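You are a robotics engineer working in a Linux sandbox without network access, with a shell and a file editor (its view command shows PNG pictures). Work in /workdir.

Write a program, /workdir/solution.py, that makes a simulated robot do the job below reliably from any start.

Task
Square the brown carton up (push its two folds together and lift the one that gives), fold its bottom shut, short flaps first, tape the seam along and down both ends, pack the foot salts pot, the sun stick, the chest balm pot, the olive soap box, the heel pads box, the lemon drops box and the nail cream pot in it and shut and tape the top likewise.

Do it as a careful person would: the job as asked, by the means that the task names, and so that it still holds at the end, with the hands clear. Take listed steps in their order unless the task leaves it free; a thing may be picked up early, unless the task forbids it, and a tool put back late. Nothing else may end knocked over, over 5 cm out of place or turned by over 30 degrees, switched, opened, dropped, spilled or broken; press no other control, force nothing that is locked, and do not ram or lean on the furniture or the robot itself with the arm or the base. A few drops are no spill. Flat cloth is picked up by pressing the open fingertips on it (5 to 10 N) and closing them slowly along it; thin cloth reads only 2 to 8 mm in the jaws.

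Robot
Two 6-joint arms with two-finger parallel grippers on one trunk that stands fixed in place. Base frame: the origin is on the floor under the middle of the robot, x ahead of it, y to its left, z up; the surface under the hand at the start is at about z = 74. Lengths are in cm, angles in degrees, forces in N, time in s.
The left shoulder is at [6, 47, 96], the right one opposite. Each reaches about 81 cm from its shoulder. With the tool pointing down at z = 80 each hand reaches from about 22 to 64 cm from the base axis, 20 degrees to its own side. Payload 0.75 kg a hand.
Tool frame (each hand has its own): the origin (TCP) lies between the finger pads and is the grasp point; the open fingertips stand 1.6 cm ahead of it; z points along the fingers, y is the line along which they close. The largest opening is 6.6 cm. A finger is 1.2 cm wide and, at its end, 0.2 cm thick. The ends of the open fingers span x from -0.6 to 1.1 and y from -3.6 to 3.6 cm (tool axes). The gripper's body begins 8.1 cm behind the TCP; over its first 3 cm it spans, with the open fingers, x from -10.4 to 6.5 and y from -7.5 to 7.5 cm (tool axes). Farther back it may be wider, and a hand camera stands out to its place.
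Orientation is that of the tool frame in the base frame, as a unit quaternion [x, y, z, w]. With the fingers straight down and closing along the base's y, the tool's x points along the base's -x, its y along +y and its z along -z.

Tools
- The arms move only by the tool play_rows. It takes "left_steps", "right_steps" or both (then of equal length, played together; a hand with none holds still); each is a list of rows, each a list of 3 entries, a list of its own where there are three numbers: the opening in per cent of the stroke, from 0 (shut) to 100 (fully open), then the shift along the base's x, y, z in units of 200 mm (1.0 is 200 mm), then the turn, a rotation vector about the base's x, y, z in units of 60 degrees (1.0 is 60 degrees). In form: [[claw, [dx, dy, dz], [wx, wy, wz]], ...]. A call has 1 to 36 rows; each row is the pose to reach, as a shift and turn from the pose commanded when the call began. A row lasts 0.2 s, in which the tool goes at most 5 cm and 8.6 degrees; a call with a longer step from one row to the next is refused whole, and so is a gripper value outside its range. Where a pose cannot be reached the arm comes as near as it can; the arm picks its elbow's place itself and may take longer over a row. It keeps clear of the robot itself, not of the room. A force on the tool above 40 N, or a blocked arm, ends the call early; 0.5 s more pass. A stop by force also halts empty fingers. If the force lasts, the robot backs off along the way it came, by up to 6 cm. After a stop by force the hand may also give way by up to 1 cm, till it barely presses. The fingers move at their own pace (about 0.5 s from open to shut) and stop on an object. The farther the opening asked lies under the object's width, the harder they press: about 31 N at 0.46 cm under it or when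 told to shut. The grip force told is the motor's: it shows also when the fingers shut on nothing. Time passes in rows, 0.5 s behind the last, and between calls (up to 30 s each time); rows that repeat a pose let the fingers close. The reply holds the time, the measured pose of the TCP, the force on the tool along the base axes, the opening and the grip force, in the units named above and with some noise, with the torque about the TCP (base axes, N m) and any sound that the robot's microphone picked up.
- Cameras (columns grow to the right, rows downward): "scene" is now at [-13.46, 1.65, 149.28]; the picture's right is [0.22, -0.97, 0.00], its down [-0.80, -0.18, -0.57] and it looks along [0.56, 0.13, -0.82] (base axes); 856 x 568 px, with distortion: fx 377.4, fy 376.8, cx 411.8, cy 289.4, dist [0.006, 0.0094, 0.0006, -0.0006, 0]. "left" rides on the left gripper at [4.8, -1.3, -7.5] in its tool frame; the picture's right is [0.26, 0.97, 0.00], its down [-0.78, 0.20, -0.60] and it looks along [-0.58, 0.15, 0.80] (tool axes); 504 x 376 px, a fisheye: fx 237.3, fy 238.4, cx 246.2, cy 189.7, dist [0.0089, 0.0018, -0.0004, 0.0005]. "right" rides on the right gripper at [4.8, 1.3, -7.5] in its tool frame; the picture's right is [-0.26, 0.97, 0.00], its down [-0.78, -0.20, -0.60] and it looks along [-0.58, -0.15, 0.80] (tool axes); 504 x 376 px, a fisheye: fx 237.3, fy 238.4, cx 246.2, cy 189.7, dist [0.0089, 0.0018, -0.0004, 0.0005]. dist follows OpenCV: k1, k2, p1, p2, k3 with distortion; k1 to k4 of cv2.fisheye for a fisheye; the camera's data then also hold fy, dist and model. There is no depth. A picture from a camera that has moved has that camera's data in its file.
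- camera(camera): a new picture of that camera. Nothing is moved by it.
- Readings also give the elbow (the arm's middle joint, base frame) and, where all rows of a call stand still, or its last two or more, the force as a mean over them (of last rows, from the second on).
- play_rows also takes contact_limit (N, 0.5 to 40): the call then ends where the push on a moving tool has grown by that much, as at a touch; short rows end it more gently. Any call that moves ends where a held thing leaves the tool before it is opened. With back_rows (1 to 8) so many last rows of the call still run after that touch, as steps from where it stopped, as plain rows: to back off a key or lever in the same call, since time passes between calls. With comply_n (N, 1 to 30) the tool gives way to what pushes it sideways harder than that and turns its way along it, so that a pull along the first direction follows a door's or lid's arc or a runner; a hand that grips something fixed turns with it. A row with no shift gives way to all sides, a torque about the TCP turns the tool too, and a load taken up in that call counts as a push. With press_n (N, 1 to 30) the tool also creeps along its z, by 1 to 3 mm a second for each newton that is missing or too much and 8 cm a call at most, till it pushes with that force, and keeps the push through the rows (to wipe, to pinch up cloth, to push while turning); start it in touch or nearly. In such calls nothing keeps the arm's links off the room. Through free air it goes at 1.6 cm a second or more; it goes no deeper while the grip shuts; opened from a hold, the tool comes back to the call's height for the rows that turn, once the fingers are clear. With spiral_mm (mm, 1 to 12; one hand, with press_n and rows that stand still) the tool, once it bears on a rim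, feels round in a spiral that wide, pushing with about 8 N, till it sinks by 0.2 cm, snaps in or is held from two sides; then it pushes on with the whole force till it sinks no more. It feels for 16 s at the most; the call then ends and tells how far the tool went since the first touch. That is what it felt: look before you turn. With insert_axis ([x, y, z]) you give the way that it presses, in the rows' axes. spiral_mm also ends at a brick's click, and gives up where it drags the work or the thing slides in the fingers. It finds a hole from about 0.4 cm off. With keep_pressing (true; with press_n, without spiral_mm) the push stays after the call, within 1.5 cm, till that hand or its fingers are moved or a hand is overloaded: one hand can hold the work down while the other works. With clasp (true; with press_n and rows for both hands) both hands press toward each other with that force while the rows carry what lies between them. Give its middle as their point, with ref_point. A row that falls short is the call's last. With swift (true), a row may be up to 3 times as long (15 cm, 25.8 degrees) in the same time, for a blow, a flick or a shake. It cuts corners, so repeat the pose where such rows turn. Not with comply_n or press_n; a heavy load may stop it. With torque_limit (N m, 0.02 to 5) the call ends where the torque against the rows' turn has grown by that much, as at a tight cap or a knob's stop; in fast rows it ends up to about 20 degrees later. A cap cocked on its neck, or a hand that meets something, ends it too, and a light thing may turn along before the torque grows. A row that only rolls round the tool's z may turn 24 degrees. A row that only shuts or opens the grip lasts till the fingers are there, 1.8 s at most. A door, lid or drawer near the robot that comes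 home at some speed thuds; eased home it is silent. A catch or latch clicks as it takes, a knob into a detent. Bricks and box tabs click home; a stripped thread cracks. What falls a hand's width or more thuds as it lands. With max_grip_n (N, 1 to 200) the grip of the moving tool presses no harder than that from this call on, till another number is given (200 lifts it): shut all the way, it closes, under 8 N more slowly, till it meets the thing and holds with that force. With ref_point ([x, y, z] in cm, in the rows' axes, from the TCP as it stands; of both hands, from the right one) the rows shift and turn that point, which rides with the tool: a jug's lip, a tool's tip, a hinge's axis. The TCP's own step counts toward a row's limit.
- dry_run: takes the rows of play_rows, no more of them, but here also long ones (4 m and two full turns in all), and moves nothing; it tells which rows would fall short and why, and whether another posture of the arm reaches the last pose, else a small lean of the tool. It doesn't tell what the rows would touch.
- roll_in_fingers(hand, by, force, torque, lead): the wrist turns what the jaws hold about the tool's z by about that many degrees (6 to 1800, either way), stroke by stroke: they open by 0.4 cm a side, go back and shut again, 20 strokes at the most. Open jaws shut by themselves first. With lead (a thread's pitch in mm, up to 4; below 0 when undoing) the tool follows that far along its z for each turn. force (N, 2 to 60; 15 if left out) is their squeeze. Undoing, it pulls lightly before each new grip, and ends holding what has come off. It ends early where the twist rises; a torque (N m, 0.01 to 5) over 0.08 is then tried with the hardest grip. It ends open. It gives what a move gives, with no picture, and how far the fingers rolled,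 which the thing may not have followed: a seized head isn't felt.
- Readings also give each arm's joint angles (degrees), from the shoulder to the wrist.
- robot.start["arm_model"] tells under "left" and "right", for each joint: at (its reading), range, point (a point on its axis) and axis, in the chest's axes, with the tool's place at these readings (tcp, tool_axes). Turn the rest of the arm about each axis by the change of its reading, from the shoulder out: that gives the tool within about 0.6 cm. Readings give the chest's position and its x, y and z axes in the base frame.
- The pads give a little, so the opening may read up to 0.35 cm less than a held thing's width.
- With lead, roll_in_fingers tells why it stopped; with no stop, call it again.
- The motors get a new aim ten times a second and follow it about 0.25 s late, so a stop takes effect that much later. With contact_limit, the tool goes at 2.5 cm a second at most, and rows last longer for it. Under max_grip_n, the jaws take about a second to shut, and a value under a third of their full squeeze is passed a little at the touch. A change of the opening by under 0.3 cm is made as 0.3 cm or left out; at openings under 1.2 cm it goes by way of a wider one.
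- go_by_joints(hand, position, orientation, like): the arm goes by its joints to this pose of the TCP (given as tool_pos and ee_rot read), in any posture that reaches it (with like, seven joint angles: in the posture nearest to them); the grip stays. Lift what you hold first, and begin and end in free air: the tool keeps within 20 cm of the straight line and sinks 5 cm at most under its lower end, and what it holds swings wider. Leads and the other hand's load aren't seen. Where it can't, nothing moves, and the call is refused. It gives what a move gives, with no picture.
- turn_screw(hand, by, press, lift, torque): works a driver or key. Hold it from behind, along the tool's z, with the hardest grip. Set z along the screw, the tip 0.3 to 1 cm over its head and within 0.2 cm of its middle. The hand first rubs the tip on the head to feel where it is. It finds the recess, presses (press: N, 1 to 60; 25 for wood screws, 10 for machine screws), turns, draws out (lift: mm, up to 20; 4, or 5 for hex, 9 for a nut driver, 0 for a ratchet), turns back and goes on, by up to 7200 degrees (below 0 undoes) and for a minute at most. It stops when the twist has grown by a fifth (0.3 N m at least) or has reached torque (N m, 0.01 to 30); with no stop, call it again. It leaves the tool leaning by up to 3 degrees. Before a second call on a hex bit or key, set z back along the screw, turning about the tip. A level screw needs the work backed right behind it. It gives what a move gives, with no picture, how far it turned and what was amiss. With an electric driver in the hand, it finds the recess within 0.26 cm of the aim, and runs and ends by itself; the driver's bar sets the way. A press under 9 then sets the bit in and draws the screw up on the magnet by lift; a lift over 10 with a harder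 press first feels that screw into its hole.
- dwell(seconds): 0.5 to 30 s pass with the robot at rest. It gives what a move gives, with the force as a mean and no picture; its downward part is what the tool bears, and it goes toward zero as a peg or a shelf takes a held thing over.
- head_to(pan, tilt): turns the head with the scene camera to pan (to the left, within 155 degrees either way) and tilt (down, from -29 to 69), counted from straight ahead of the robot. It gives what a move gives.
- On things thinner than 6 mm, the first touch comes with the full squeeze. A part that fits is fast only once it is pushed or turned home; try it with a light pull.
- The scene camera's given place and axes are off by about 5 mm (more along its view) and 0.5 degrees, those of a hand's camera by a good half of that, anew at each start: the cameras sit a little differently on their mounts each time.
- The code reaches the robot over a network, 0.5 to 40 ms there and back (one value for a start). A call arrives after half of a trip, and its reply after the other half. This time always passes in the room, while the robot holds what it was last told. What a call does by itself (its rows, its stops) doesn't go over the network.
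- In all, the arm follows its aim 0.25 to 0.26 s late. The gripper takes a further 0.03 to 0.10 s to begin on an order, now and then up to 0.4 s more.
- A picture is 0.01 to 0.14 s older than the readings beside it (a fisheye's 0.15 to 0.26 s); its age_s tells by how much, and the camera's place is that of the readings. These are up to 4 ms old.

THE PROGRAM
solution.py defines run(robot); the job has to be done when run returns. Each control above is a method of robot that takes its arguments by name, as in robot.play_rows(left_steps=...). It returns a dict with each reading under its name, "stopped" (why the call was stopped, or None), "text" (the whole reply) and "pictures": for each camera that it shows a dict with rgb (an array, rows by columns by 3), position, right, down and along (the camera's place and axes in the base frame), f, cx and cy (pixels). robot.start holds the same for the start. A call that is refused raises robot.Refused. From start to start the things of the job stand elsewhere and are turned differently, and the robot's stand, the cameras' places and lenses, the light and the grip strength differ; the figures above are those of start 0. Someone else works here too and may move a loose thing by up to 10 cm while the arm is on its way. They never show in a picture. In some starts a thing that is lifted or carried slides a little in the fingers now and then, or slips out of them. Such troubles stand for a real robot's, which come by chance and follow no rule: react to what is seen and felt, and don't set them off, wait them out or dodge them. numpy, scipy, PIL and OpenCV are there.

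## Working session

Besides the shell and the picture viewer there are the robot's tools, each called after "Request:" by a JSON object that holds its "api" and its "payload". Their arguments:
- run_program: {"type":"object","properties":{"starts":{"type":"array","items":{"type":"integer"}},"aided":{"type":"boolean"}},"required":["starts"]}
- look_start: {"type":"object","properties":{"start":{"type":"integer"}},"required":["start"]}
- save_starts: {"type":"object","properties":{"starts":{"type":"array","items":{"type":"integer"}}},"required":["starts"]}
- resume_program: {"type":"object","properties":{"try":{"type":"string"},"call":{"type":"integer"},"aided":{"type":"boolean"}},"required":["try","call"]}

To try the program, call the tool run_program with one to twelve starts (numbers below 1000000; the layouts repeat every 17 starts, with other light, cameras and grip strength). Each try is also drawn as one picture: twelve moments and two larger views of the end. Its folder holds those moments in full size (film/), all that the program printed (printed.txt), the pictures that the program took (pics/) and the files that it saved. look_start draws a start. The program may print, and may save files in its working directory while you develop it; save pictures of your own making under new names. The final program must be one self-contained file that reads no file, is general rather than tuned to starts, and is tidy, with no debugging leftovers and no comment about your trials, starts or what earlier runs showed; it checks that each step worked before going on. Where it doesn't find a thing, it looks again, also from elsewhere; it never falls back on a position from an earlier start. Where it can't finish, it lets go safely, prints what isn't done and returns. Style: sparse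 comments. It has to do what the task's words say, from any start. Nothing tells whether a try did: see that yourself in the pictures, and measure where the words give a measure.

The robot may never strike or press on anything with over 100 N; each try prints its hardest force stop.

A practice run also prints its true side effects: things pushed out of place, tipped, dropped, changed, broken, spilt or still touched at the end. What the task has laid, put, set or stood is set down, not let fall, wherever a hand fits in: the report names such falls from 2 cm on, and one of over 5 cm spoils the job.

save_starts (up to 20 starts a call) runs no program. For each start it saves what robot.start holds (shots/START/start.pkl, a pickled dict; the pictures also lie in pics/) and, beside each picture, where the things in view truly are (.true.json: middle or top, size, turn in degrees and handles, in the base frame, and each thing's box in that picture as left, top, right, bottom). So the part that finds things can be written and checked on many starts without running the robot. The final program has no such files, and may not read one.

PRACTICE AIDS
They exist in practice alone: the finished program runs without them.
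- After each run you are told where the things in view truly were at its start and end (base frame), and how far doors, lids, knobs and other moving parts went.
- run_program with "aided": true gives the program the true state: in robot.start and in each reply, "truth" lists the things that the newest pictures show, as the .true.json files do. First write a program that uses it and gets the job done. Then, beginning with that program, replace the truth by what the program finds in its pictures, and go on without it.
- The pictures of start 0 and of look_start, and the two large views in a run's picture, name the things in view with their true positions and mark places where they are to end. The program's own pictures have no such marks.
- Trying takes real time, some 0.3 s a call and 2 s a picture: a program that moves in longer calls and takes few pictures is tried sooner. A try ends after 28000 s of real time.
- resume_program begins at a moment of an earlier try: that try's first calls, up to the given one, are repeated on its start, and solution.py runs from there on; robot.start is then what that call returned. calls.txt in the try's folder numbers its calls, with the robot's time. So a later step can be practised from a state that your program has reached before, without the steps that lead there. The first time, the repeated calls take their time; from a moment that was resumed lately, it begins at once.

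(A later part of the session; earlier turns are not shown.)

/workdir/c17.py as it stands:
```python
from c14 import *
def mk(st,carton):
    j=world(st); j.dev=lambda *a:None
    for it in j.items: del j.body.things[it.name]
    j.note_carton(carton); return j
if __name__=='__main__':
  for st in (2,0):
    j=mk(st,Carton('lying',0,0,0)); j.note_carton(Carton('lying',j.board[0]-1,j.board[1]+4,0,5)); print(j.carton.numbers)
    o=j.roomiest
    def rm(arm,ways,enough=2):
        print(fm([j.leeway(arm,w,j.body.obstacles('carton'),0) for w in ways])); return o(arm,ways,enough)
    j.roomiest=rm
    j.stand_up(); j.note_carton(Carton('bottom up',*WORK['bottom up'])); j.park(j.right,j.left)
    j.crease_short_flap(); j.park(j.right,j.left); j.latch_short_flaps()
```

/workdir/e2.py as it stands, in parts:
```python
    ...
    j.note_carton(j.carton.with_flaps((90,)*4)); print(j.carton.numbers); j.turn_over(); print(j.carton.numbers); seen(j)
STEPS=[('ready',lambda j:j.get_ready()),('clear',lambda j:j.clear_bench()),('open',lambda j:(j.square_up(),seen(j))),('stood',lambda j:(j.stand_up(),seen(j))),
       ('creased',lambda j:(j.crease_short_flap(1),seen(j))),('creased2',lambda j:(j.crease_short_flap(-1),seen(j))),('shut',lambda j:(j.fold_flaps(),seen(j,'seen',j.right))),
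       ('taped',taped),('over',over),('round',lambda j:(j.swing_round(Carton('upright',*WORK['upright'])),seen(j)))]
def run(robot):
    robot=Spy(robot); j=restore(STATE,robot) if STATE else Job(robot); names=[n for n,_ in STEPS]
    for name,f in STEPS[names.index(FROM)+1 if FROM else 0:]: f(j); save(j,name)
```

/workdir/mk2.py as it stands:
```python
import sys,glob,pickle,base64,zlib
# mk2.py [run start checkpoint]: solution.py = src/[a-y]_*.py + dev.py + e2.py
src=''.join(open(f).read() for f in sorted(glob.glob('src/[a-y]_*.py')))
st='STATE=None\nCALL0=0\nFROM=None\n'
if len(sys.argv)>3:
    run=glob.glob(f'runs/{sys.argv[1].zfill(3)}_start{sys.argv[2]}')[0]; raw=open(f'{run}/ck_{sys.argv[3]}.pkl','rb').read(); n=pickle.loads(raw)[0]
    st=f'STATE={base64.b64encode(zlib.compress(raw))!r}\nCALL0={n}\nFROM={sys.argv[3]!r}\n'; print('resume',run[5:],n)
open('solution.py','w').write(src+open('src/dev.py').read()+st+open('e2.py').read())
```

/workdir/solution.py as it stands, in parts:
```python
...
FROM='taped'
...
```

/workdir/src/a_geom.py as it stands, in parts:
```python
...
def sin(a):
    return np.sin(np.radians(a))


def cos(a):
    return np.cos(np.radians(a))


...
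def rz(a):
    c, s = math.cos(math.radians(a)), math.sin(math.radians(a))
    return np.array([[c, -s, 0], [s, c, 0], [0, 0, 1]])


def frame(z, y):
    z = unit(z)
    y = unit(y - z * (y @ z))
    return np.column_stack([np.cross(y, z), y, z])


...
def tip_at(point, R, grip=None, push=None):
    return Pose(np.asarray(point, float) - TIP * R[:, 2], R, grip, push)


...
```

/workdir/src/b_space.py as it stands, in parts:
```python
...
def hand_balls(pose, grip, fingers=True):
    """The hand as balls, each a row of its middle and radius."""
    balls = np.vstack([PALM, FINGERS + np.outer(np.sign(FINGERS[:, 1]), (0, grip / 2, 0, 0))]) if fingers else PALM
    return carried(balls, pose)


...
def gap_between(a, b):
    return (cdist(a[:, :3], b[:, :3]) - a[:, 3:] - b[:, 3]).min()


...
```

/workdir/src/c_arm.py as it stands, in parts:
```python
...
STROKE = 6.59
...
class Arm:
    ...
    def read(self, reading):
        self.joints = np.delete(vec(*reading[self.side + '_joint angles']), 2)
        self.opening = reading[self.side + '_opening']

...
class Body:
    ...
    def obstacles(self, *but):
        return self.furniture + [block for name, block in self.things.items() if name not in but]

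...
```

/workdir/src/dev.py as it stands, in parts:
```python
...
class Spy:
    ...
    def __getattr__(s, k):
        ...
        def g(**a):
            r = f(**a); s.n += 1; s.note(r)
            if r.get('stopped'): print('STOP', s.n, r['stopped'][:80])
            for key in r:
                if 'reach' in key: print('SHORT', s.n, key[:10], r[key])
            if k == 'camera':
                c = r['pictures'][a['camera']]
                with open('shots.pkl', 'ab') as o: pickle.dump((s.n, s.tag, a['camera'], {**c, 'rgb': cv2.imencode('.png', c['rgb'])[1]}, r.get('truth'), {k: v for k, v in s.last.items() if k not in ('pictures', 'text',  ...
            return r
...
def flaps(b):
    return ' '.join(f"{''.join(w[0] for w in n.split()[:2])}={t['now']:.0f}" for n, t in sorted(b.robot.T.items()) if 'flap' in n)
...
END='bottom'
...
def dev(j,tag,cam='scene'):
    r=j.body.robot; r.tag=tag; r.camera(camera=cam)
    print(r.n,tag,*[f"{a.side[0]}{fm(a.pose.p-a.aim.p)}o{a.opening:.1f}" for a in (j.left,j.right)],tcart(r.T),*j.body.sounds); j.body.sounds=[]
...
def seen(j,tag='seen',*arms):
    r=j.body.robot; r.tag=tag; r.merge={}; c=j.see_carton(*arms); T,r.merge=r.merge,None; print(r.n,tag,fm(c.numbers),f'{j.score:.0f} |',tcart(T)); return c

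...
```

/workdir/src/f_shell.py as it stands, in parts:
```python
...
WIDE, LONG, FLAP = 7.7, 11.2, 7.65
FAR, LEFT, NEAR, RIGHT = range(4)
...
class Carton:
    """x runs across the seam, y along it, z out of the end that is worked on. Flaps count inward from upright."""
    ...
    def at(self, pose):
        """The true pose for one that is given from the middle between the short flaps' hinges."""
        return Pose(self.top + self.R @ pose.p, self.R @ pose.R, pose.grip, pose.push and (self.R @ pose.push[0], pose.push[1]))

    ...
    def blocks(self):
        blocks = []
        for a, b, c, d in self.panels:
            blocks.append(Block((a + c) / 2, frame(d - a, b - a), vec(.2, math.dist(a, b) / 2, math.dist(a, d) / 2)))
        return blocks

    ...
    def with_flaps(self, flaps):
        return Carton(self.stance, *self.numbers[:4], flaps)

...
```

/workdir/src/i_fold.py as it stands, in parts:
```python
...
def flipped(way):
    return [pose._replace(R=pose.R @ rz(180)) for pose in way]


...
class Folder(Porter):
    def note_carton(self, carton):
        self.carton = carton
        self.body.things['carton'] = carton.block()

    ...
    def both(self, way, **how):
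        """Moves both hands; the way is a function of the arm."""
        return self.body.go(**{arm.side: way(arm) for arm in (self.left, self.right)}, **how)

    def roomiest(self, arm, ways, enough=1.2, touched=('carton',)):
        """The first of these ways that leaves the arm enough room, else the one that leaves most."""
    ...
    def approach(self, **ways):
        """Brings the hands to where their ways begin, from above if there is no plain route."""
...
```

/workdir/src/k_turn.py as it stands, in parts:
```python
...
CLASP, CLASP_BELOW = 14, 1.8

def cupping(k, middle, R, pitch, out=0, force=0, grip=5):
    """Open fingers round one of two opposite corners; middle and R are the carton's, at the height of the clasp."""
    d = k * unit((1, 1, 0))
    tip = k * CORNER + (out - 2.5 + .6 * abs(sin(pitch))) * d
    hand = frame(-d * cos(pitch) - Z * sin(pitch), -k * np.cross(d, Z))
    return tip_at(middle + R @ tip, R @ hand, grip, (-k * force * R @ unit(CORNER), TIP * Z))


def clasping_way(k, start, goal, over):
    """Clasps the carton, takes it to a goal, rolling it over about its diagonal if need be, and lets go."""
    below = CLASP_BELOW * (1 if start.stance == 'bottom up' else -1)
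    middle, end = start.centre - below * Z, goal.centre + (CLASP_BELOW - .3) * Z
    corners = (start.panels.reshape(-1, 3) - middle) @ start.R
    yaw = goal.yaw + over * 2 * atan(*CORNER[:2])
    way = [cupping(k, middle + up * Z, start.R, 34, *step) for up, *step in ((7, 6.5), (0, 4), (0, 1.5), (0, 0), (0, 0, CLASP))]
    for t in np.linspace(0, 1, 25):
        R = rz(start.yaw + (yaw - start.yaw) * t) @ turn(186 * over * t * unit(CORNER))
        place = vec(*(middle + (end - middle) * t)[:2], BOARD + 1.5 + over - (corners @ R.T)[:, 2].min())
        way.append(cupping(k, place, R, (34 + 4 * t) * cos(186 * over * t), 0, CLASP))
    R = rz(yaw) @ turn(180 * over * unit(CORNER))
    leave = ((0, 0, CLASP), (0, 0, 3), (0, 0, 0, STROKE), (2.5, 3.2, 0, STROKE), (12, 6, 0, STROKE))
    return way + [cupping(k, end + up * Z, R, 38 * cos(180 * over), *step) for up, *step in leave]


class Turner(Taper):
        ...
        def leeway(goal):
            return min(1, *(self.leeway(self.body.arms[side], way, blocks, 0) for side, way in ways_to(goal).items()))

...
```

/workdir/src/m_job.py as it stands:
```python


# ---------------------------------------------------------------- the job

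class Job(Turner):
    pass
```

View /workdir/v/a.png

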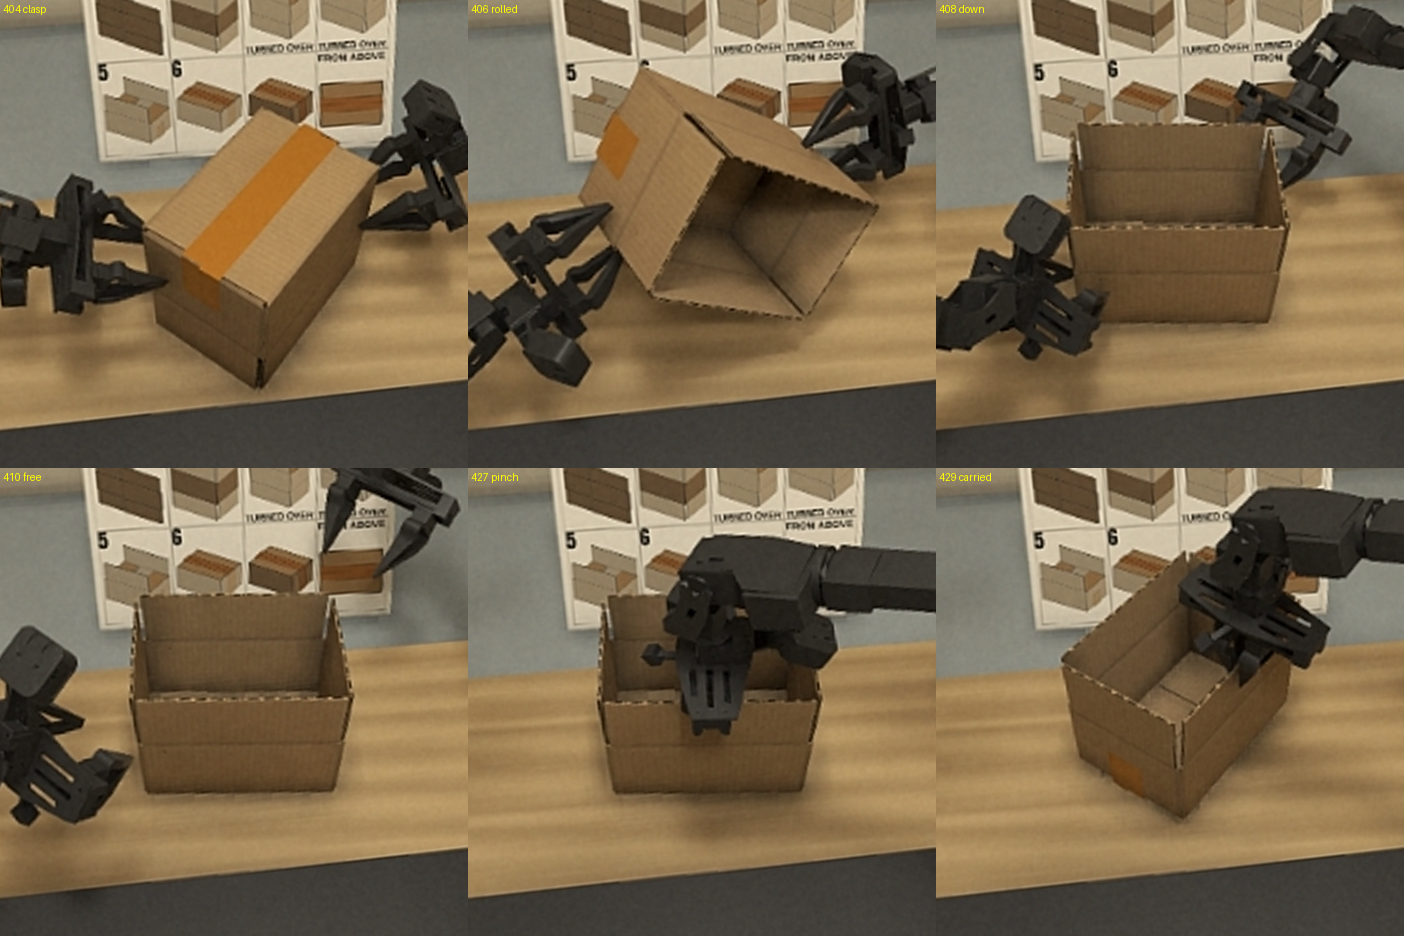

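```bash
cd /workdir && python - <<'E'
s=open('src/k_turn.py').read()
s=s.replace("def cupping(k, middle, R, pitch, out=0, force=0, grip=5):","def cupping(k, middle, R, pitch, out=0, force=0):")
s=s.replace("(out - 2.5 + .6 * abs(sin(pitch)))","(out - STROKE / 2 + .6 * abs(sin(pitch)))")
s=s.replace("R @ hand, grip, (-k","R @ hand, STROKE, (-k")
s=s.replace("((7, 6.5), (0, 4), (0, 1.5), (0, 0), (0, 0, CLASP))","((7, 7), (0, 4.5), (0, 1.5), (0, 0), (0, 0, CLASP))")
s=s.replace("((0, 0, CLASP), (0, 0, 3), (0, 0, 0, STROKE), (2.5, 3.2, 0, STROKE), (12, 6, 0, STROKE))","((0, 0, CLASP), (0, 0, 3), (0, 1), (2.5, 4), (12, 6.5))")
open('src/k_turn.py','w').write(s)
s=open('src/dev.py').read()
s=s.replace("r['stopped'][:80]","r['stopped'][:150]")
open('src/dev.py','w').write(s)
E
python mk2.py 80 2 taped
```

```text
resume 080_start2 393
```

Request:
{"api": "resume_program", "payload": {"try": "080_start2", "call": 393, "aided": true}}

```text
start 2: the program ran to its end; ended at 660 s after 44 calls; force stops 0; side effects: none; picture: runs/082_start2/film.png
truly, at the start (base frame, cm): foot salts pot middle [58.5, 2.2, 77.9], turned 83.0 degrees; brown carton inside top [33.0, 1.0, 82.7], turned -90.0 degrees; sun stick middle [53.9, -34.2, 78.8], turned -14.0 degrees; chest balm pot middle [51.5, 26.4, 77.0], turned 97.0 degrees; olive soap box middle [30.3, 26.1, 78.6], turned 143.0 degrees; heel pads box middle [57.8, -24.8, 77.2], turned -108.0 degrees; lemon drops box middle [27.2, -32.7, 77.9], turned -98.0 degrees; nail cream pot middle [37.4, 28.8, 77.4], turned -21.0 degrees; brown carton back wall middle [37.5, -14.0, 76.0], turned to 178.0 degrees (shut 90.0, open 0.0); brown carton back bottom flap middle [28.6, -14.0, 76.0], turned to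 0.0 degrees (shut 90.0, open 0.0); packing board middle [37.5, -6.5, 74.4], turned -90.0 degrees; brown carton back top flap middle [46.4, -14.0, 76.0], turned to 0.0 degrees (shut 90.0, open 0.0); brown carton front bottom flap middle [28.6, 1.0, 75.1], turned to 0.0 degrees (shut 90.0, open 0.0); brown carton left wall middle [37.5, 4.5, 75.7], turned to 2.0 degrees (shut 90.0, open 0.0); brown carton left bottom flap middle [29.0, 4.5, 75.7], turned to 0.0 degrees (shut 90.0, open 0.0); brown carton front top flap middle [46.4, 1.0, 75.1], turned to 0.0 degrees (shut 90.0, open 0.0)
truly, at the end (base frame, cm): brown carton middle [46.2, -2.1, 80.1], turned -44.0 degrees; foot salts pot middle [53.8, 32.3, 78.6], turned 47.0 degrees; brown carton inside top [40.9, -7.7, 75.7], turned -44.0 degrees; sun stick middle [50.2, -57.7, 77.9], turned -104.0 degrees; chest balm pot middle [32.7, 35.4, 77.0], turned -173.0 degrees; olive soap box middle [49.6, 45.2, 77.7], turned 180.0 degrees; heel pads box middle [26.6, -58.0, 77.5], turned 93.0 degrees; lemon drops box middle [42.8, -57.8, 77.0], turned -180.0 degrees; nail cream pot middle [42.6, 35.4, 77.4], turned 159.0 degrees; brown carton left top flap middle [32.9, -0.1, 88.6], turned to 0.0 degrees (shut 90.0, open 0.0); brown carton right top flap middle [49.2, -15.5, 88.6], turned to -0.0 degrees (shut 90.0, open 0.0); brown carton back top flap middle [36.0, -13.6, 89.0], turned to 0.3 degrees (shut 90.0, open 0.0); red tape gun middle [39.7, -45.6, 77.8], turned 0.0 degrees; brown carton front top flap middle [46.1, -2.2, 89.0], turned to 1.4 degrees (shut 90.0, open 0.0); brown carton left wall middle [32.9, -0.1, 80.1], turned to 87.9 degrees (shut 90.0, open 0.0); brown carton right wall middle [49.1,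 -15.6, 80.1], turned to 87.9 degrees (shut 90.0, open 0.0)
truly, parts that move: brown carton back wall turns from 90 (shut) to 0 (open) degrees: 178 at the start, 91.9 to 178 on the way, 92.1 at the end; brown carton back bottom flap turns from 90 (shut) to 0 (open) degrees: 0 at the start, 0 to 90.3 on the way, 90.2 at the end; brown carton back top flap turns from 90 (shut) to 0 (open) degrees: 0 at the start, -2.2 to 0.8 on the way, 0.3 at the end; brown carton front bottom flap turns from 90 (shut) to 0 (open) degrees: 0 at the start, 0 to 90.3 on the way, 90.2 at the end; brown carton left wall turns from 90 (shut) to 0 (open) degrees: 2 at the start, 2 to 88.1 on the way, 87.9 at the end; brown carton left bottom flap turns from 90 (shut) to 0 (open) degrees: 0 at the start, 0 to 90 on the way, 89.9 at the end; brown carton front top flap turns from 90 (shut) to 0 (open) degrees: 0 at the start, 0 to 1.5 on the way, 1.4 at the end; brown carton right bottom flap turns from 90 (shut) to 0 (open) degrees: 90 at the start, 89.9 to 90 on the way, 89.9 at the end
[36.   -8.77 46.69  2.1  90.   90.   90.   90.  ]
404 clasp l(-0.3,-0.5,0.4)o6.6 r(0.3,-0.2,-0.0)o6.6 a=88 lb=90 lt=0 rb=90 rt=-0 C[31.2, -14.9, 87.6] y-41.0 t90
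407 rolled l(0.8,0.1,0.2)o6.6 r(-0.0,-0.1,0.5)o6.6 a=88 bt=1 lb=90 lt=0 rb=90 rt=-0 C[47.1, -7.3, 83.3] y-94.0 t85
409 down l(0.5,0.1,0.4)o6.6 r(-0.2,-0.0,0.4)o6.6 a=88 bt=1 lb=90 lt=0 rb=90 rt=-0 C[47.1, -7.0, 80.1] y-94.0 t90
411 free l(-0.3,-0.1,-0.2)o6.6 r(-0.1,-0.1,-0.1)o6.6 a=88 bt=1 ft=2 lb=90 lt=0 rt=-0 C[47.1, -7.0, 80.1] y-94.0 t90
[39. -7.  0.  0.  0.  0.  0.  0.]
420 seen (39.0,-6.8,-2.7,0.0,0.6,0.2,2.8,0.5) 109 | a=88 bt=1 fb=90 ft=2 lb=90 lt=0 rb=90 rt=-0 C[47.1, -7.0, 80.1] y-94.0 t90
427 pinch l(0.3,0.2,-0.5)o6.6 r(-0.1,0.0,0.3)o0.2 a=88 bb=90 bt=0 ft=1 lt=0 rt=-0 C[47.0, -7.0, 80.4] y-94.0 t91
429 carried l(0.3,0.2,-0.4)o6.6 r(-0.2,-0.1,0.2)o0.2 a=88 bb=90 bt=-2 ft=1 lt=0 rt=-0 C[46.0, -2.5, 80.2] y-44.0 t87
437 seen (40.6,-7.7,47.5,0.0,0.7,3.0,-0.8,-2.9) 101 | a=88 bt=0 ft=1 lt=0 rt=-0 C[46.2, -2.1, 80.1] y-44.0 t90
```

```bash
cd /workdir && sed -n 1,200p src/f_items.py
```

```text
# ---------------------------------------------------------------- finding the goods

HUES = {'blue': [(-.65, -.75), (-.9, -.95), (-1.15, -1.1)], 'purple': [(-.03, -.7), (.1, -.9), (.28, -1.2)],
        'pink': [(.38, -.4), (.6, -.55), (.42, -.66)], 'green': [(-.36, .33), (-.55, .3)],
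        'yellow': [(.05, .75), (-.05, 1.05), (.15, 1.1)], 'orange': [(.65, .65), (.5, .5), (.7, .85)],
        'red': [(.65, -.15), (1, -.05), (1.4, .1)], 'white': [(-.2, -.3)],
        'grey': [(-.39, -.45)], 'wood': [(0, 0), (.1, .03), (-.1, -.08), (.25, .18)]}
GAUDY = {'blue', 'purple', 'pink', 'green', 'yellow'}


def hue_maps(view, wood):
    """How far each pixel has each hue; wood is the board's own tone for this camera."""
    tone = view.tone - wood
    like = {name: np.max([np.exp(-((tone[..., 1] - a) ** 2 + (tone[..., 2] - b) ** 2) / .035) for a, b in hues], 0)
            for name, hues in HUES.items()}
    bright = np.clip((tone[..., 0] - .25) / .15, 0, 1)
    like['white'], like['grey'] = like['white'] + like['grey'] * bright, like['grey'] * (1 - bright)
    total = sum(like.values()) + 1e-3
    return {name: (share / total).astype(np.float32) for name, share in like.items()}


def wood_tone(views, board):
    spots = np.array([(x, y, BOARD) for x in range(-12, 17, 2) for y in range(-44, 45, 2) if abs(y) > 19])
    spots = spots @ rz(board[2]).T + (*board[:2], 0)
    return np.median(np.vstack([sample(view.tone, view.project(spots))[sample(view.clear, view.project(spots)) > 0]
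                                for view in views]), 0)


def sample(image, pixels, outside=0):
    flat = pixels.reshape(-1, 2).astype(np.float32)
    grid = np.resize(flat, (len(flat) // 1000 + 1, 1000, 2))
    values = cv2.remap(image, grid, None, cv2.INTER_LINEAR, borderValue=(outside,) * 3)
    return values.reshape(-1, *image.shape[2:])[:len(flat)].reshape(*pixels.shape[:-1], *image.shape[2:])


class Item:
    """A pot or a box. It is painted in bands, each (up to this share of its height, its hues)."""

    def __init__(self, name, size, mark, *bands):
        self.name, self.mark, self.round = name, mark, len(size) == 2
        self.size = vec(size[0], *size[-2:])
        self.centre = self.axes = None
        self.views = []
        angles = np.arange(12) * 30
        ring = np.column_stack([cos(angles), sin(angles)]) if self.round else vec((1, 1), (-1, 1), (-1, -1), (1, -1))
        n = len(ring)
        self.corners = np.vstack([np.column_stack([ring, np.full(n, z)]) for z in (-1, 1)]) * self.size / 2
        one, following = np.eye(2 * n), np.roll(np.arange(n), -1)
        low, high = one[:n], one[n:]
        across, ups = ((.5,), (.08, .25, .42, .58, .75, .92)) if self.round else ((.12, .5, .88), (.08, .3, .5, .7, .92))
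        spots = [((1 - u) * ((1 - t) * low[i] + t * low[k]) + u * ((1 - t) * high[i] + t * high[k]), i, u)
                 for i, k in enumerate(following) for t in across for u in ups]
        spots += [(r * cap[i] + (1 - r) * cap.mean(0), n + u, u) for u, cap in enumerate((low, high))
                  for i in range(0, n, n // 4) for r in (.3, .8)]
        self.spots, self.spot_face, heights = map(np.array, zip(*spots))
        self.spot_band = np.searchsorted([band[0] for band in bands], heights)
        self.hues = [band[1:] for band in bands]
        rims = [(i, k, i, n) for i, k in enumerate(following)] + [(n + i, n + k, i, n + 1) for i, k in enumerate(following)]
        self.rims = np.array(rims + [(k, n + k, i, k) for i, k in enumerate(following)])
        sides = np.cross(self.corners[following] - self.corners[:n], Z) * self.size[2]
        cap = self.size[0] * self.size[1] * (.75 if self.round else 1)
        self.faces = np.vstack([sides, -cap * Z, cap * Z])
        self.face_middles = np.vstack([(self.corners[:n] + self.corners[n + following]) / 2, np.outer((-.5, .5), self.size * Z)])

    @property
    def tilt(self):
        return math.degrees(math.acos(min(1, abs(self.axes[2, 2]))))

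    def block(self):
        return Block(self.centre, self.axes, self.size / 2 * ((.9, .9, 1) if self.round else 1))

    def likeness(self, view, centres, axes, outline=True):
        """How well each of these poses explains a view: about 1 for the colour, and as much for the outline."""
        pixels = view.project(centres[:, None] + self.corners @ axes.transpose(0, 2, 1))
        eye = np.einsum('hi,hij->hj', view.p - centres, axes)
        distance = np.linalg.norm(eye, axis=1)
        facing = ((eye[:, None] - self.face_middles) * self.faces).sum(2) / distance[:, None]
        area = facing.clip(0)[:, self.spot_face] / np.bincount(self.spot_face)[self.spot_face]
        at, painted = self.spots @ pixels, np.zeros(area.shape)
        for i, hues in enumerate(self.hues):
            painted[:, self.spot_band == i] = sample(view.hue(hues), at[:, self.spot_band == i], UNSEEN)
        nearness = distance.mean() / distance
        score = ((2 * painted - .9) * area).sum(1) * nearness ** 2 / (self.size[0] * self.size[2])
        if not outline:
            return score
        a, b = pixels[:, self.rims[:, 0]], pixels[:, self.rims[:, 1]]
        length = np.linalg.norm(b - a, axis=2) + 1e-6
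        nx, ny = np.moveaxis((b - a)[..., ::-1] * (1, -1) / length[..., None], -1, 0)[..., None]
        length = length * (facing[:, self.rims[:, 2]] * facing[:, self.rims[:, 3]] < 0)
        along = a[:, :, None] + (b - a)[:, :, None] * vec(.12, .38, .62, .88)[:, None]
        xx, xy, yy = np.moveaxis(sample(view.slopes, along), -1, 0)
        edge = np.sqrt((xx * nx * nx + 2 * xy * nx * ny + yy * ny * ny).clip(0))
        usual = 2 * (self.size[0] + self.size[2]) * view.focal[0] / distance.mean()
        return score + ((2 * edge / (edge + .07) - .5).mean(2) * length).sum(1) / usual

    def shows_in(self, view):
        return self.likeness(view, self.centre[None], self.axes[None])[0] > .5

    def posed(self, x, floor):
        """Poses from rows of (x, y, spin, tilt about x, tilt about y, lift), and how far either end is off the floor."""
        axes = (Rotation.from_rotvec(np.radians(x[:, 3:6] * (1, 1, 0))) * Rotation.from_euler('z', x[:, 2:3], True)).as_matrix()
        corners = self.corners @ axes.transpose(0, 2, 1) + x[:, None, :3] * (1, 1, 0)
        ends = (floor(corners) - corners[..., 2]).reshape(len(x), 2, -1).max(2)
        return np.column_stack([x[:, :2], ends.max(1) + x[:, 5]]), axes, np.ptp(ends, axis=1)

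    def best_pose(self, views, floor, crowd, spread, rounds):
        rng = np.random.default_rng(0)
        for i in range(rounds):
            centres, axes, unborne = self.posed(crowd, floor)
            score = sum(self.likeness(view, centres, axes) for view in views) / len(views) - .2 * crowd[:, 5] ** 2
            if spread[3]:
                score -= .05 * unborne.clip(0, 3) + .05
            order = np.argsort(-score)[:16]
            best, top = crowd[order], score[order[0]]
            crowd = np.vstack([best, best[(16 * rng.random(150) ** 1.5).astype(int)] + rng.normal(0, spread * .75 ** i, (150, 6))])
        return top, best[0]

    def fit(self, views, floor, near, within=2.5):
        """Takes the pose round a place that suits the views best, standing or toppled, and returns how well it does."""
        rng = np.random.default_rng(1)
        spin = 0 if self.round else 1
        crowd = np.column_stack([near[:2] + rng.uniform(-within, within, (1400, 2)), spin * rng.uniform(0, 180, 1400),
                                 np.zeros((1400, 3))])
        crowd[::2, 3] = 180
        standing = self.best_pose(views, floor, crowd[:600], vec(.6, .6, 15 * spin, 0, 0, 0), 9)
        heading, tilt = rng.uniform(0, 360, 1400), np.minimum(rng.uniform(15, 130, 1400), 90)
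        crowd[:, 3:5] = np.column_stack([-sin(heading), cos(heading)]) * tilt[:, None]
        crowd[:, 2] = spin * (heading + 90 * rng.integers(0, 2, 1400))
        toppled = self.best_pose(views, floor, crowd, vec(.6, .6, 10 * spin, 10, 10, .15), 13)
        score, x = toppled if toppled[0] > standing[0] and np.hypot(*toppled[1][3:5]) > 12 else standing
        self.centre, self.axes = (part[0] for part in self.posed(x[None], floor)[:2])
        return score

    def track(self, view, floor):
        """Corrects the pose a little by a view from close by; says whether the item is still there."""
        rng = np.random.default_rng(0)
        spread = vec(.5, .5, .15, 0, 0, 0 if self.round else 5) if self.tilt < 1 else vec(.5, .5, .3, 3, 3, 3)
        views = self.views[-1:] * (self.tilt > 1) + [view]
        crowd = np.vstack([np.zeros(6), rng.normal(0, spread, (400, 6))])
        for i in range(8):
            centres, axes = self.centre + crowd[:, :3], Rotation.from_rotvec(np.radians(crowd[:, 3:])).as_matrix() @ self.axes
            scores = [self.likeness(each, centres, axes) for each in views]
            order = np.argsort(((crowd / (spread + 1e-9)) ** 2).sum(1) * .01 - sum(scores))[:16]
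            best = crowd[order]
            crowd = np.vstack([best, best[(16 * rng.random(150) ** 1.5).astype(int)] + rng.normal(0, spread * .6 * .7 ** i, (150, 6))])
        self.centre, self.axes = centres[order[0]], axes[order[0]]
        return scores[-1][order[0]] > .55 and np.linalg.norm(best[0, :3]) < 1.6

    def likely_places(self, view, floor, count=3):
        spots = np.array([(x, y, 77.5) for x in np.arange(20, 78, 1.5) for y in np.arange(-66, 66, 1.5)])
        marked = sample(cv2.blur(view.shares[self.mark] * view.clear, (21, 21)), view.project(spots))
        spots, marked = spots[marked > .005], marked[marked > .005]
        places = []
        if len(spots):
            rests = ((0, 0, 0, 0), (90, 0, 0, 0), (90, 0, 70, 0), (0, 90, 0, 0), (0, -90, 0, 0), (90, 0, -90, 0))
            poses = [self.posed(np.column_stack([spots[:, :2], np.tile(rest, (len(spots), 1))]), floor) for rest in rests]
            scores = np.max([self.likeness(view, *pose[:2], outline=False) for pose in poses], 0) + 6 * marked.clip(0, .08)
            for spot in spots[np.argsort(-scores)]:
                if len(places) < count and all(np.linalg.norm(spot - place) > 5 for place in places):
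                    places.append(spot)
        return places

    def balls(self):
        """The item as balls, in its own frame."""
        width, thickness, height = self.size
        return np.array([(x, 0, z, thickness / 2) for x in {(thickness - width) / 2, (width - thickness) / 2}
                         for z in np.linspace(thickness - height, height - thickness, 3).clip(-9, 9) / 2])

    def holds(self):
        """Ways to hold it, by their pitch from its top; each has its worth, and the tool's poses in the item's frame."""
        reach = self.size[2] / 2
        for pitch, depth, past in itertools.product(range(-180, 180, 15), {1.2, 2, min(3, reach)}, (1, .3)):
            if past < 1 and not 25 < abs(pitch) < 155:
                continue
            for end in (1, -1) if 70 < abs(pitch) < 110 else (np.sign(cos(pitch)),):
                turns = [rz(spin) @ ry(pitch) @ DOWN for spin in range(0, 360, 15 if self.round else 90)]
                yield pitch, min(depth, 2.2) / 2 + past - abs(wrap(pitch, 180)) / 90, [
                    tip_at(end * (reach - depth) * Z + past * R[:, 2], R, min(STROKE, self.width(R) + 3)) for R in turns]

    def width(self, R):
        return self.size[0] if self.round else np.abs(R[:, 1]) @ self.size


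def goods():
    return [Item('foot salts pot', (4.6, 7.5), 'purple', (1, 'purple')),
            Item('sun stick', (3.6, 7.8), 'orange', (.6, 'orange'), (1, 'white')),
            Item('chest balm pot', (5, 4.2), 'blue', (1, 'blue')),
            Item('olive soap box', (5, 3, 7.5), 'green', (1, 'green')),
            Item('heel pads box', (5, 2.8, 7), 'red', (.2, 'red'), (1, 'white', 'red')),
            Item('lemon drops box', (4.5, 3.2, 6), 'yellow', (.35, 'yellow', 'green'), (.95, 'yellow'), (1, 'yellow', 'green')),
            Item('nail cream pot', (4.2, 5), 'pink', (1, 'pink'))]
```

```bash
cd /workdir && cat > src/l_pack.py <<'E'


# ---------------------------------------------------------------- packing

def poking(k, side, slant, out, radius, off):
    """Shut fingers from end k at the far (1) or near (-1) long flap, when that is bent out so far; off counts inward."""
    pitch, heading = slant
    point = (side * (WIDE + radius * sin(out) - off * cos(out)), 0, .4 + radius * cos(out) + off * sin(out))
    return tip_at(point, rz(heading) @ frame((0, -k * cos(pitch), -sin(pitch)), k * X), 0)


def spreading_way(k, side, slant):
    steps = [(0, 10, 2.8), (0, 5.5, 2.6), *((out, 5.5, .3) for out in range(0, 101, 10)), (80, 5.5, .5), (55, 5.5, 1), (35, 6, 3), (25, 12, 3)]
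    return [poking(k, side, slant, *step) for step in steps]


class Packer(Turner):
    pass
E
sed -i 's/class Job(Turner)/class Job(Packer)/' src/m_job.py
cat > c24.py <<'E'
from c17 import *
j=mk(2,Carton('upright',41,-8,46)); c=j.carton
shorts=[c.blocks()[i] for i in (1,3)]
for arm in (j.left,j.right):
  for side in (1,-1):
    for fl in (0,1):
      row=''
      for pitch in (50,60,70,80):
        for hd in (-25,0,25):
            w=[c.at(p) for p in spreading_way(arm.sign,side,(pitch,hd))]
            if fl: w=flipped(w)
            row+=f'{j.leeway(arm,w,j.body.obstacles("carton")+shorts,-9):5.1f}'
        row+=' |'
      print(arm.side[0],side,fl,row)
E
OMP_NUM_THREADS=1 python c24.py
```

```text
l 1 0   1.2  0.1 -0.8 |  2.4  2.0  0.5 | -1.0  1.5 -1.0 | -1.0 -1.0 -1.0 |
l 1 1   2.1 -1.0 -1.3 |  2.4 -1.0 -1.8 | -1.0 -1.0 -1.0 | -1.0 -1.0 -1.0 |
l -1 0  -0.8  0.1 -1.0 | -1.0 -1.0 -1.0 | -1.0 -1.0 -1.0 | -1.0 -1.0 -1.0 |
l -1 1  -1.0  0.8 -1.0 | -1.0 -1.0 -1.0 | -1.0 -1.0 -1.0 | -1.0 -1.0 -1.0 |
r 1 0  -1.0 -1.0 -1.0 | -1.0 -1.0 -1.0 | -1.0 -1.0 -1.0 | -1.0 -1.0 -1.0 |
r 1 1  -1.0 -1.0 -1.0 | -1.0 -1.0 -1.0 | -1.0 -1.0 -1.0 | -1.0 -1.0 -1.0 |
r -1 0   1.2  0.1 -0.8 |  2.4  2.0  0.5 |  3.3  3.9  1.7 |  4.7  4.8  3.3 |
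r -1 1   2.1  0.8 -1.3 |  2.4  2.5 -1.8 |  3.3  3.2 -1.1 |  4.7  4.0  1.3 |
```

```bash
cd /workdir && cat > src/l_pack.py <<'E'


# ---------------------------------------------------------------- packing

def poking(k, slant, out, radius, off):
    """Shut fingers from end k at the far (k = 1) or near long flap, when that is bent out so far; off counts inward."""
    pitch, heading = slant
    point = (k * (WIDE + radius * sin(out) - off * cos(out)), 0, .4 + radius * cos(out) + off * sin(out))
    return tip_at(point, rz(heading) @ frame((0, -k * cos(pitch), -sin(pitch)), k * X), 0)


SPREADING = [(0, 10, 2.8), (0, 5.5, 2.6), *((out, 5.5, .3) for out in range(0, 101, 10)), (80, 5.5, .5), (55, 5.5, 1), (35, 6, 3), (25, 12, 3)]


def raising(rest, to):
    return [(rest - 12, 12.5, -3), (rest, 7.2, -2.8), *((out, 5.8, -1.2) for out in np.linspace(rest, to, 6)), (10, 6, -2), (10, 11, -2)]


class Packer(Turner):
    def poke(self, steps):
        """Bends both long flaps at once, so that the pushes cancel. steps is a function of the flap's number."""
        carton, ways = self.carton, {}
        for arm, flap in ((self.left, FAR), (self.right, NEAR)):
            options = [[carton.at(poking(arm.sign, slant, *step)) for step in steps(flap)] for slant in ((60, 0), (60, -25), (70, 0), (50, -25))]
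            ways[arm.side] = self.roomiest(arm, options + [flipped(way) for way in options])
        self.approach(**ways)
        self.both(lambda arm: ways[arm.side][1], speed=1.5); self.dev('in')
        self.both(lambda arm: ways[arm.side][2:self.cut], speed=.9, hold=2); self.dev('bent')
        self.both(lambda arm: ways[arm.side][self.cut:], speed=1.5); self.dev('out')

    def spread_flaps(self):
        self.cut = -4
        self.poke(lambda flap: SPREADING)
        self.note_carton(self.carton.with_flaps((-45, 0, -45, 0)))

    def raise_flaps(self, to=-3):
        self.cut = -2
        self.poke(lambda flap: raising(-self.carton.flaps[flap], to))
        self.note_carton(self.carton.with_flaps((-10, 0, -10, 0)))
E
cat > c24.py <<'E'
from c17 import *
j=mk(2,Carton('upright',41,-8,46)); c=j.carton
shorts=[c.blocks()[i] for i in (1,3)]
for steps in (SPREADING,raising(45,-3)):
 for arm in (j.left,j.right):
    for fl in (0,1):
      row=''
      for pitch in (40,50,60,70):
        for hd in (-45,-25,0,25):
            w=[c.at(poking(arm.sign,(pitch,hd),*s)) for s in steps]
            if fl: w=flipped(w)
            row+=f'{j.leeway(arm,w,j.body.obstacles("carton")+shorts,-9):5.1f}'
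        row+=' |'
      print(arm.side[0],fl,row)
for a in ((60,0),(60,-25),(70,0)):
  for fa in (0,1):
    print(a,fa,[round(min(gap_between(hand_balls(flipped([poking(1,a,*s)])[0] if fa else poking(1,a,*s),0),hand_balls(flipped([poking(-1,b,*s)])[0] if fb else poking(-1,b,*s),0)) for s in SPREADING),1) for b in ((60,0),(60,-25),(70,0)) for fb in (0,1)])
E
OMP_NUM_THREADS=1 python c24.py
```

```text
l 0   2.5  0.3 -1.8 -1.8 |  3.8  1.2  0.1 -0.8 |  3.3  2.4  2.0  0.5 | -1.0 -1.0  1.5 -1.0 |
l 1   2.5  2.1 -0.4 -1.8 |  3.8  2.1 -1.0 -1.3 |  3.3  2.4 -1.0 -1.8 | -1.0 -1.0 -1.0 -1.0 |
r 0   2.5  0.2 -1.8 -1.8 |  4.1  1.2  0.1 -0.8 |  4.5  2.4  2.0  0.5 |  4.5  3.3  3.9  1.7 |
r 1   2.5  2.1 -0.4 -1.8 |  4.1  2.1  0.8 -1.3 |  4.5  2.4  2.5 -1.8 |  4.5  3.3  3.2 -1.1 |
l 0   4.1  2.5 -0.8 -1.5 |  4.1  3.3  0.8 -0.6 |  3.5  4.3  2.6  1.0 | -1.0  1.9  3.0  0.6 |
l 1   4.1  2.5 -1.0 -0.3 |  4.1  3.3 -1.0 -0.6 |  3.5  3.9 -1.0  0.6 | -1.0  1.9 -1.0  0.6 |
r 0   4.1  2.5 -0.8 -1.5 |  5.1  3.3  0.8 -0.6 |  6.0  4.3  2.6  1.0 |  6.3  5.6  4.4  2.9 |
r 1   4.1  2.5  0.8 -0.3 |  5.1  3.3  2.2 -0.6 |  6.0  4.3  3.7  0.6 |  6.3  5.6  4.9  2.7 |
(60, 0) 0 [np.float64(4.2), np.float64(3.3), np.float64(4.1), np.float64(3.4), np.float64(2.9), np.float64(1.9)]
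(60, 0) 1 [np.float64(3.3), np.float64(3.3), np.float64(4.1), np.float64(3.4), np.float64(1.9), np.float64(1.9)]
(60, -25) 0 [np.float64(4.1), np.float64(4.1), np.float64(4.0), np.float64(6.5), np.float64(2.8), np.float64(2.8)]
(60, -25) 1 [np.float64(3.4), np.float64(3.4), np.float64(6.5), np.float64(6.5), np.float64(2.1), np.float64(2.1)]
(70, 0) 0 [np.float64(2.9), np.float64(1.9), np.float64(2.8), np.float64(2.1), np.float64(2.2), np.float64(0.9)]
(70, 0) 1 [np.float64(1.9), np.float64(1.9), np.float64(2.8), np.float64(2.1), np.float64(0.9), np.float64(0.9)]
```

```bash
cd /workdir && sed -i 's/for slant in ((60, 0), (60, -25), (70, 0), (50, -25))/for slant in ((55, -30), (45, -40), (60, 0))/' src/l_pack.py && python - <<'E'
s=open('e2.py').read()
s=s.replace("seen(j)))]\ndef run","seen(j))),\n       ('spread',lambda j:(j.spread_flaps(),seen(j))),('raised',lambda j:(j.raise_flaps(),seen(j)))]\ndef run")
s=s.replace("names=[n for n,_ in STEPS]\n","names=[n for n,_ in STEPS]\n    global END\n    if FROM and names.index(FROM)>=names.index('over'): END='top'\n")
open('e2.py','w').write(s)
E
python mk2.py 82 2 round
```

```text
resume 082_start2 437
```

Request:
{"api": "resume_program", "payload": {"try": "082_start2", "call": 437, "aided": true}}

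```text
start 2: the program ran to its end; ended at 703 s after 38 calls; force stops 0; side effects: none; picture: runs/083_start2/film.png
truly, at the start (base frame, cm): foot salts pot middle [58.5, 2.2, 77.9], turned 83.0 degrees; brown carton inside top [33.0, 1.0, 82.7], turned -90.0 degrees; sun stick middle [53.9, -34.2, 78.8], turned -14.0 degrees; chest balm pot middle [51.5, 26.4, 77.0], turned 97.0 degrees; olive soap box middle [30.3, 26.1, 78.6], turned 143.0 degrees; heel pads box middle [57.8, -24.8, 77.2], turned -108.0 degrees; lemon drops box middle [27.2, -32.7, 77.9], turned -98.0 degrees; nail cream pot middle [37.4, 28.8, 77.4], turned -21.0 degrees; brown carton back wall middle [37.5, -14.0, 76.0], turned to 178.0 degrees (shut 90.0, open 0.0); brown carton back bottom flap middle [28.6, -14.0, 76.0], turned to 0.0 degrees (shut 90.0, open 0.0); packing board middle [37.5, -6.5, 74.4], turned -90.0 degrees; brown carton back top flap middle [46.4, -14.0, 76.0], turned to 0.0 degrees (shut 90.0, open 0.0); brown carton front bottom flap middle [28.6, 1.0, 75.1], turned to 0.0 degrees (shut 90.0, open 0.0); brown carton left wall middle [37.5, 4.5, 75.7], turned to 2.0 degrees (shut 90.0, open 0.0); brown carton left bottom flap middle [29.0, 4.5, 75.7], turned to 0.0 degrees (shut 90.0, open 0.0); brown carton front top flap middle [46.4, 1.0, 75.1], turned to 0.0 degrees (shut 90.0, open 0.0)
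truly, at the end (base frame, cm): brown carton middle [46.1, -2.2, 80.1], turned -44.0 degrees; foot salts pot middle [53.8, 32.3, 78.6], turned 47.0 degrees; brown carton inside top [40.8, -7.7, 75.7], turned -44.0 degrees; sun stick middle [50.2, -57.7, 77.9], turned -104.0 degrees; chest balm pot middle [32.7, 35.4, 77.0], turned -173.0 degrees; olive soap box middle [49.6, 45.2, 77.7], turned 180.0 degrees; heel pads box middle [26.6, -58.0, 77.5], turned 93.0 degrees; lemon drops box middle [42.8, -57.8, 77.0], turned -180.0 degrees; nail cream pot middle [42.6, 35.4, 77.4], turned 159.0 degrees; brown carton left top flap middle [32.9, -0.2, 88.6], turned to 0.0 degrees (shut 90.0, open 0.0); brown carton back top flap middle [34.8, -14.7, 88.7], turned to -22.2 degrees (shut 90.0, open 0.0); brown carton right top flap middle [49.0, -15.6, 88.6], turned to -0.0 degrees (shut 90.0, open 0.0); brown carton front top flap middle [47.2, -1.0, 88.7], turned to -25.3 degrees (shut 90.0, open 0.0); red tape gun middle [39.7, -45.6, 77.8], turned 0.0 degrees; brown carton left wall middle [32.9, -0.2, 80.1], turned to 87.9 degrees (shut 90.0, open 0.0); brown carton right wall middle [49.0, -15.6, 80.1], turned to 87.9 degrees (shut 90.0, open 0.0)
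truly, parts that move: brown carton back wall turns from 90 (shut) to 0 (open) degrees: 178 at the start, 91.9 to 178 on the way, 92.1 at the end; brown carton back bottom flap turns from 90 (shut) to 0 (open) degrees: 0 at the start, 0 to 90.3 on the way, 90.2 at the end; brown carton back top flap turns from 90 (shut) to 0 (open) degrees: 0 at the start, -100.1 to 0.8 on the way, -22.2 at the end; brown carton front bottom flap turns from 90 (shut) to 0 (open) degrees: 0 at the start, 0 to 90.3 on the way, 90.2 at the end; brown carton left wall turns from 90 (shut) to 0 (open) degrees: 2 at the start, 2 to 88.1 on the way, 87.9 at the end; brown carton left bottom flap turns from 90 (shut) to 0 (open) degrees: 0 at the start, 0 to 90 on the way, 89.9 at the end; brown carton front top flap turns from 90 (shut) to 0 (open) degrees: 0 at the start, -90.3 to 1.5 on the way, -25.3 at the end; brown carton right bottom flap turns from 90 (shut) to 0 (open) degrees: 90 at the start, 89.9 to 90 on the way, 89.9 at the end
445 in l(-0.2,-0.2,0.4)o0.0 r(0.2,0.2,0.3)o0.0 a=88 bt=-1 ft=-0 lt=0 rt=-0 C[46.2, -2.1, 80.1] y-44.0 t90
447 bent l(-0.7,-1.4,1.3)o0.0 r(0.4,0.3,0.4)o0.0 a=88 bb=90 bt=-100 fb=90 ft=-90 lt=0 rt=-0 C[46.2, -2.3, 80.1] y-44.0 t90
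449 out l(-0.0,-0.0,-0.8)o0.0 r(-0.0,-0.0,-0.2)o0.0 a=88 bt=-51 ft=-46 lt=0 rt=-0 C[46.3, -2.0, 80.1] y-43.0 t90
456 seen (40.8,-7.7,47.5,0.0,-46.7,0.7,-50.8,-3.3) 113 | a=88 bt=-51 ft=-46 lt=0 rt=-0 C[46.3, -2.0, 80.1] y-43.0 t90
464 in l(-0.1,-0.1,0.8)o0.0 r(0.3,-0.1,-0.0)o0.0 a=88 bb=90 bt=-51 fb=90 ft=-46 lt=0 rt=-0 C[46.3, -2.0, 80.1] y-43.0 t90
466 bent l(0.6,0.6,0.3)o0.0 r(-0.0,-0.4,-0.2)o0.0 a=88 bb=90 bt=-2 ft=-8 lt=0 rt=-0 C[46.3, -2.1, 80.4] y-44.0 t90
468 out l(-0.3,-0.1,0.1)o0.0 r(0.3,-0.2,-0.3)o0.0 a=88 bb=90 bt=-22 ft=-25 lt=0 rt=-0 C[46.1, -2.2, 80.1] y-44.0 t90
475 seen (40.5,-7.8,47.0,0.0,-28.0,2.0,-23.0,-4.0) 118 | a=88 bb=90 bt=-22 ft=-25 lt=0 rt=-0 C[46.1, -2.2, 80.1] y-44.0 t90
```

```bash
cd /workdir && python - <<'E'
s=open('src/l_pack.py').read()
s=s.replace("np.linspace(rest, to, 6)), (10, 6, -2), (10, 11, -2)]","np.linspace(rest, to, 8)), (10, 6, -2), (10, 11, -2)]").replace("to=-3","to=-22")
open('src/l_pack.py','w').write(s)
E
python mk2.py 83 2 spread
```

```text
resume 083_start2 456
```

Request:
{"api": "resume_program", "payload": {"try": "083_start2", "call": 456, "aided": true}}

```text
start 2: the program ran to its end; ended at 703 s after 19 calls; force stops 0; side effects: none; picture: runs/084_start2/film.png
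truly, at the start (base frame, cm): foot salts pot middle [58.5, 2.2, 77.9], turned 83.0 degrees; brown carton inside top [33.0, 1.0, 82.7], turned -90.0 degrees; sun stick middle [53.9, -34.2, 78.8], turned -14.0 degrees; chest balm pot middle [51.5, 26.4, 77.0], turned 97.0 degrees; olive soap box middle [30.3, 26.1, 78.6], turned 143.0 degrees; heel pads box middle [57.8, -24.8, 77.2], turned -108.0 degrees; lemon drops box middle [27.2, -32.7, 77.9], turned -98.0 degrees; nail cream pot middle [37.4, 28.8, 77.4], turned -21.0 degrees; brown carton back wall middle [37.5, -14.0, 76.0], turned to 178.0 degrees (shut 90.0, open 0.0); brown carton back bottom flap middle [28.6, -14.0, 76.0], turned to 0.0 degrees (shut 90.0, open 0.0); packing board middle [37.5, -6.5, 74.4], turned -90.0 degrees; brown carton back top flap middle [46.4, -14.0, 76.0], turned to 0.0 degrees (shut 90.0, open 0.0); brown carton front bottom flap middle [28.6, 1.0, 75.1], turned to 0.0 degrees (shut 90.0, open 0.0); brown carton left wall middle [37.5, 4.5, 75.7], turned to 2.0 degrees (shut 90.0, open 0.0); brown carton left bottom flap middle [29.0, 4.5, 75.7], turned to 0.0 degrees (shut 90.0, open 0.0); brown carton front top flap middle [46.4, 1.0, 75.1], turned to 0.0 degrees (shut 90.0, open 0.0)
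truly, at the end (base frame, cm): brown carton middle [46.4, -2.0, 80.1], turned -44.0 degrees; foot salts pot middle [53.8, 32.3, 78.6], turned 47.0 degrees; brown carton inside top [41.0, -7.6, 75.7], turned -44.0 degrees; sun stick middle [50.2, -57.7, 77.9], turned -104.0 degrees; chest balm pot middle [32.7, 35.4, 77.0], turned -173.0 degrees; olive soap box middle [49.6, 45.2, 77.7], turned 180.0 degrees; heel pads box middle [26.6, -58.0, 77.5], turned 93.0 degrees; lemon drops box middle [42.8, -57.8, 77.0], turned -180.0 degrees; nail cream pot middle [42.6, 35.4, 77.4], turned 159.0 degrees; brown carton left top flap middle [33.1, 0.0, 88.6], turned to 0.0 degrees (shut 90.0, open 0.0); brown carton back top flap middle [35.6, -13.9, 89.0], turned to -9.9 degrees (shut 90.0, open 0.0); brown carton right top flap middle [49.3, -15.5, 88.6], turned to -0.0 degrees (shut 90.0, open 0.0); brown carton front top flap middle [46.8, -1.5, 89.0], turned to -10.6 degrees (shut 90.0, open 0.0); red tape gun middle [39.7, -45.6, 77.8], turned 0.0 degrees; brown carton left wall middle [33.1, 0.0, 80.1], turned to 87.9 degrees (shut 90.0, open 0.0); brown carton right wall middle [49.3, -15.5, 80.1], turned to 87.9 degrees (shut 90.0, open 0.0)
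truly, parts that move: brown carton back wall turns from 90 (shut) to 0 (open) degrees: 178 at the start, 92.1 to 178 on the way, 92.1 at the end; brown carton back bottom flap turns from 90 (shut) to 0 (open) degrees: 0 at the start, 0 to 90.2 on the way, 90.2 at the end; brown carton back top flap turns from 90 (shut) to 0 (open) degrees: 0 at the start, -100.1 to 9.6 on the way, -9.9 at the end; brown carton front bottom flap turns from 90 (shut) to 0 (open) degrees: 0 at the start, 0 to 90.2 on the way, 90.2 at the end; brown carton left wall turns from 90 (shut) to 0 (open) degrees: 2 at the start, 2 to 87.9 on the way, 87.9 at the end; brown carton left bottom flap turns from 90 (shut) to 0 (open) degrees: 0 at the start, 0 to 0 on the way, 0 at the end; brown carton front top flap turns from 90 (shut) to 0 (open) degrees: 0 at the start, -90.3 to 7.3 on the way, -10.6 at the end; brown carton left top flap turns from 90 (shut) to 0 (open) degrees: 0 at the start, 0 to 0 on the way, 0 at the end
464 in l(0.0,0.1,0.7)o0.0 r(0.3,-0.2,0.2)o0.0 a=88 bb=90 bt=-51 fb=90 ft=-46 lt=0 rt=-0 C[46.3, -2.0, 80.1] y-43.0 t90
466 bent l(0.8,0.8,0.1)o0.0 r(0.1,-0.5,0.1)o0.0 a=88 bb=90 bt=10 ft=7 lt=0 rt=-0 C[46.6, -2.1, 80.3] y-44.0 t89
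468 out l(-0.0,0.1,-0.0)o0.0 r(0.3,-0.3,-0.2)o0.0 a=88 bt=-10 ft=-11 lt=0 rt=-0 C[46.4, -2.0, 80.1] y-44.0 t90
475 seen (40.8,-7.6,47.1,0.0,-13.9,1.8,-11.0,-3.2) 112 | a=88 bb=90 bt=-10 ft=-11 lt=0 rt=-0 C[46.4, -2.0, 80.1] y-44.0 t90
```

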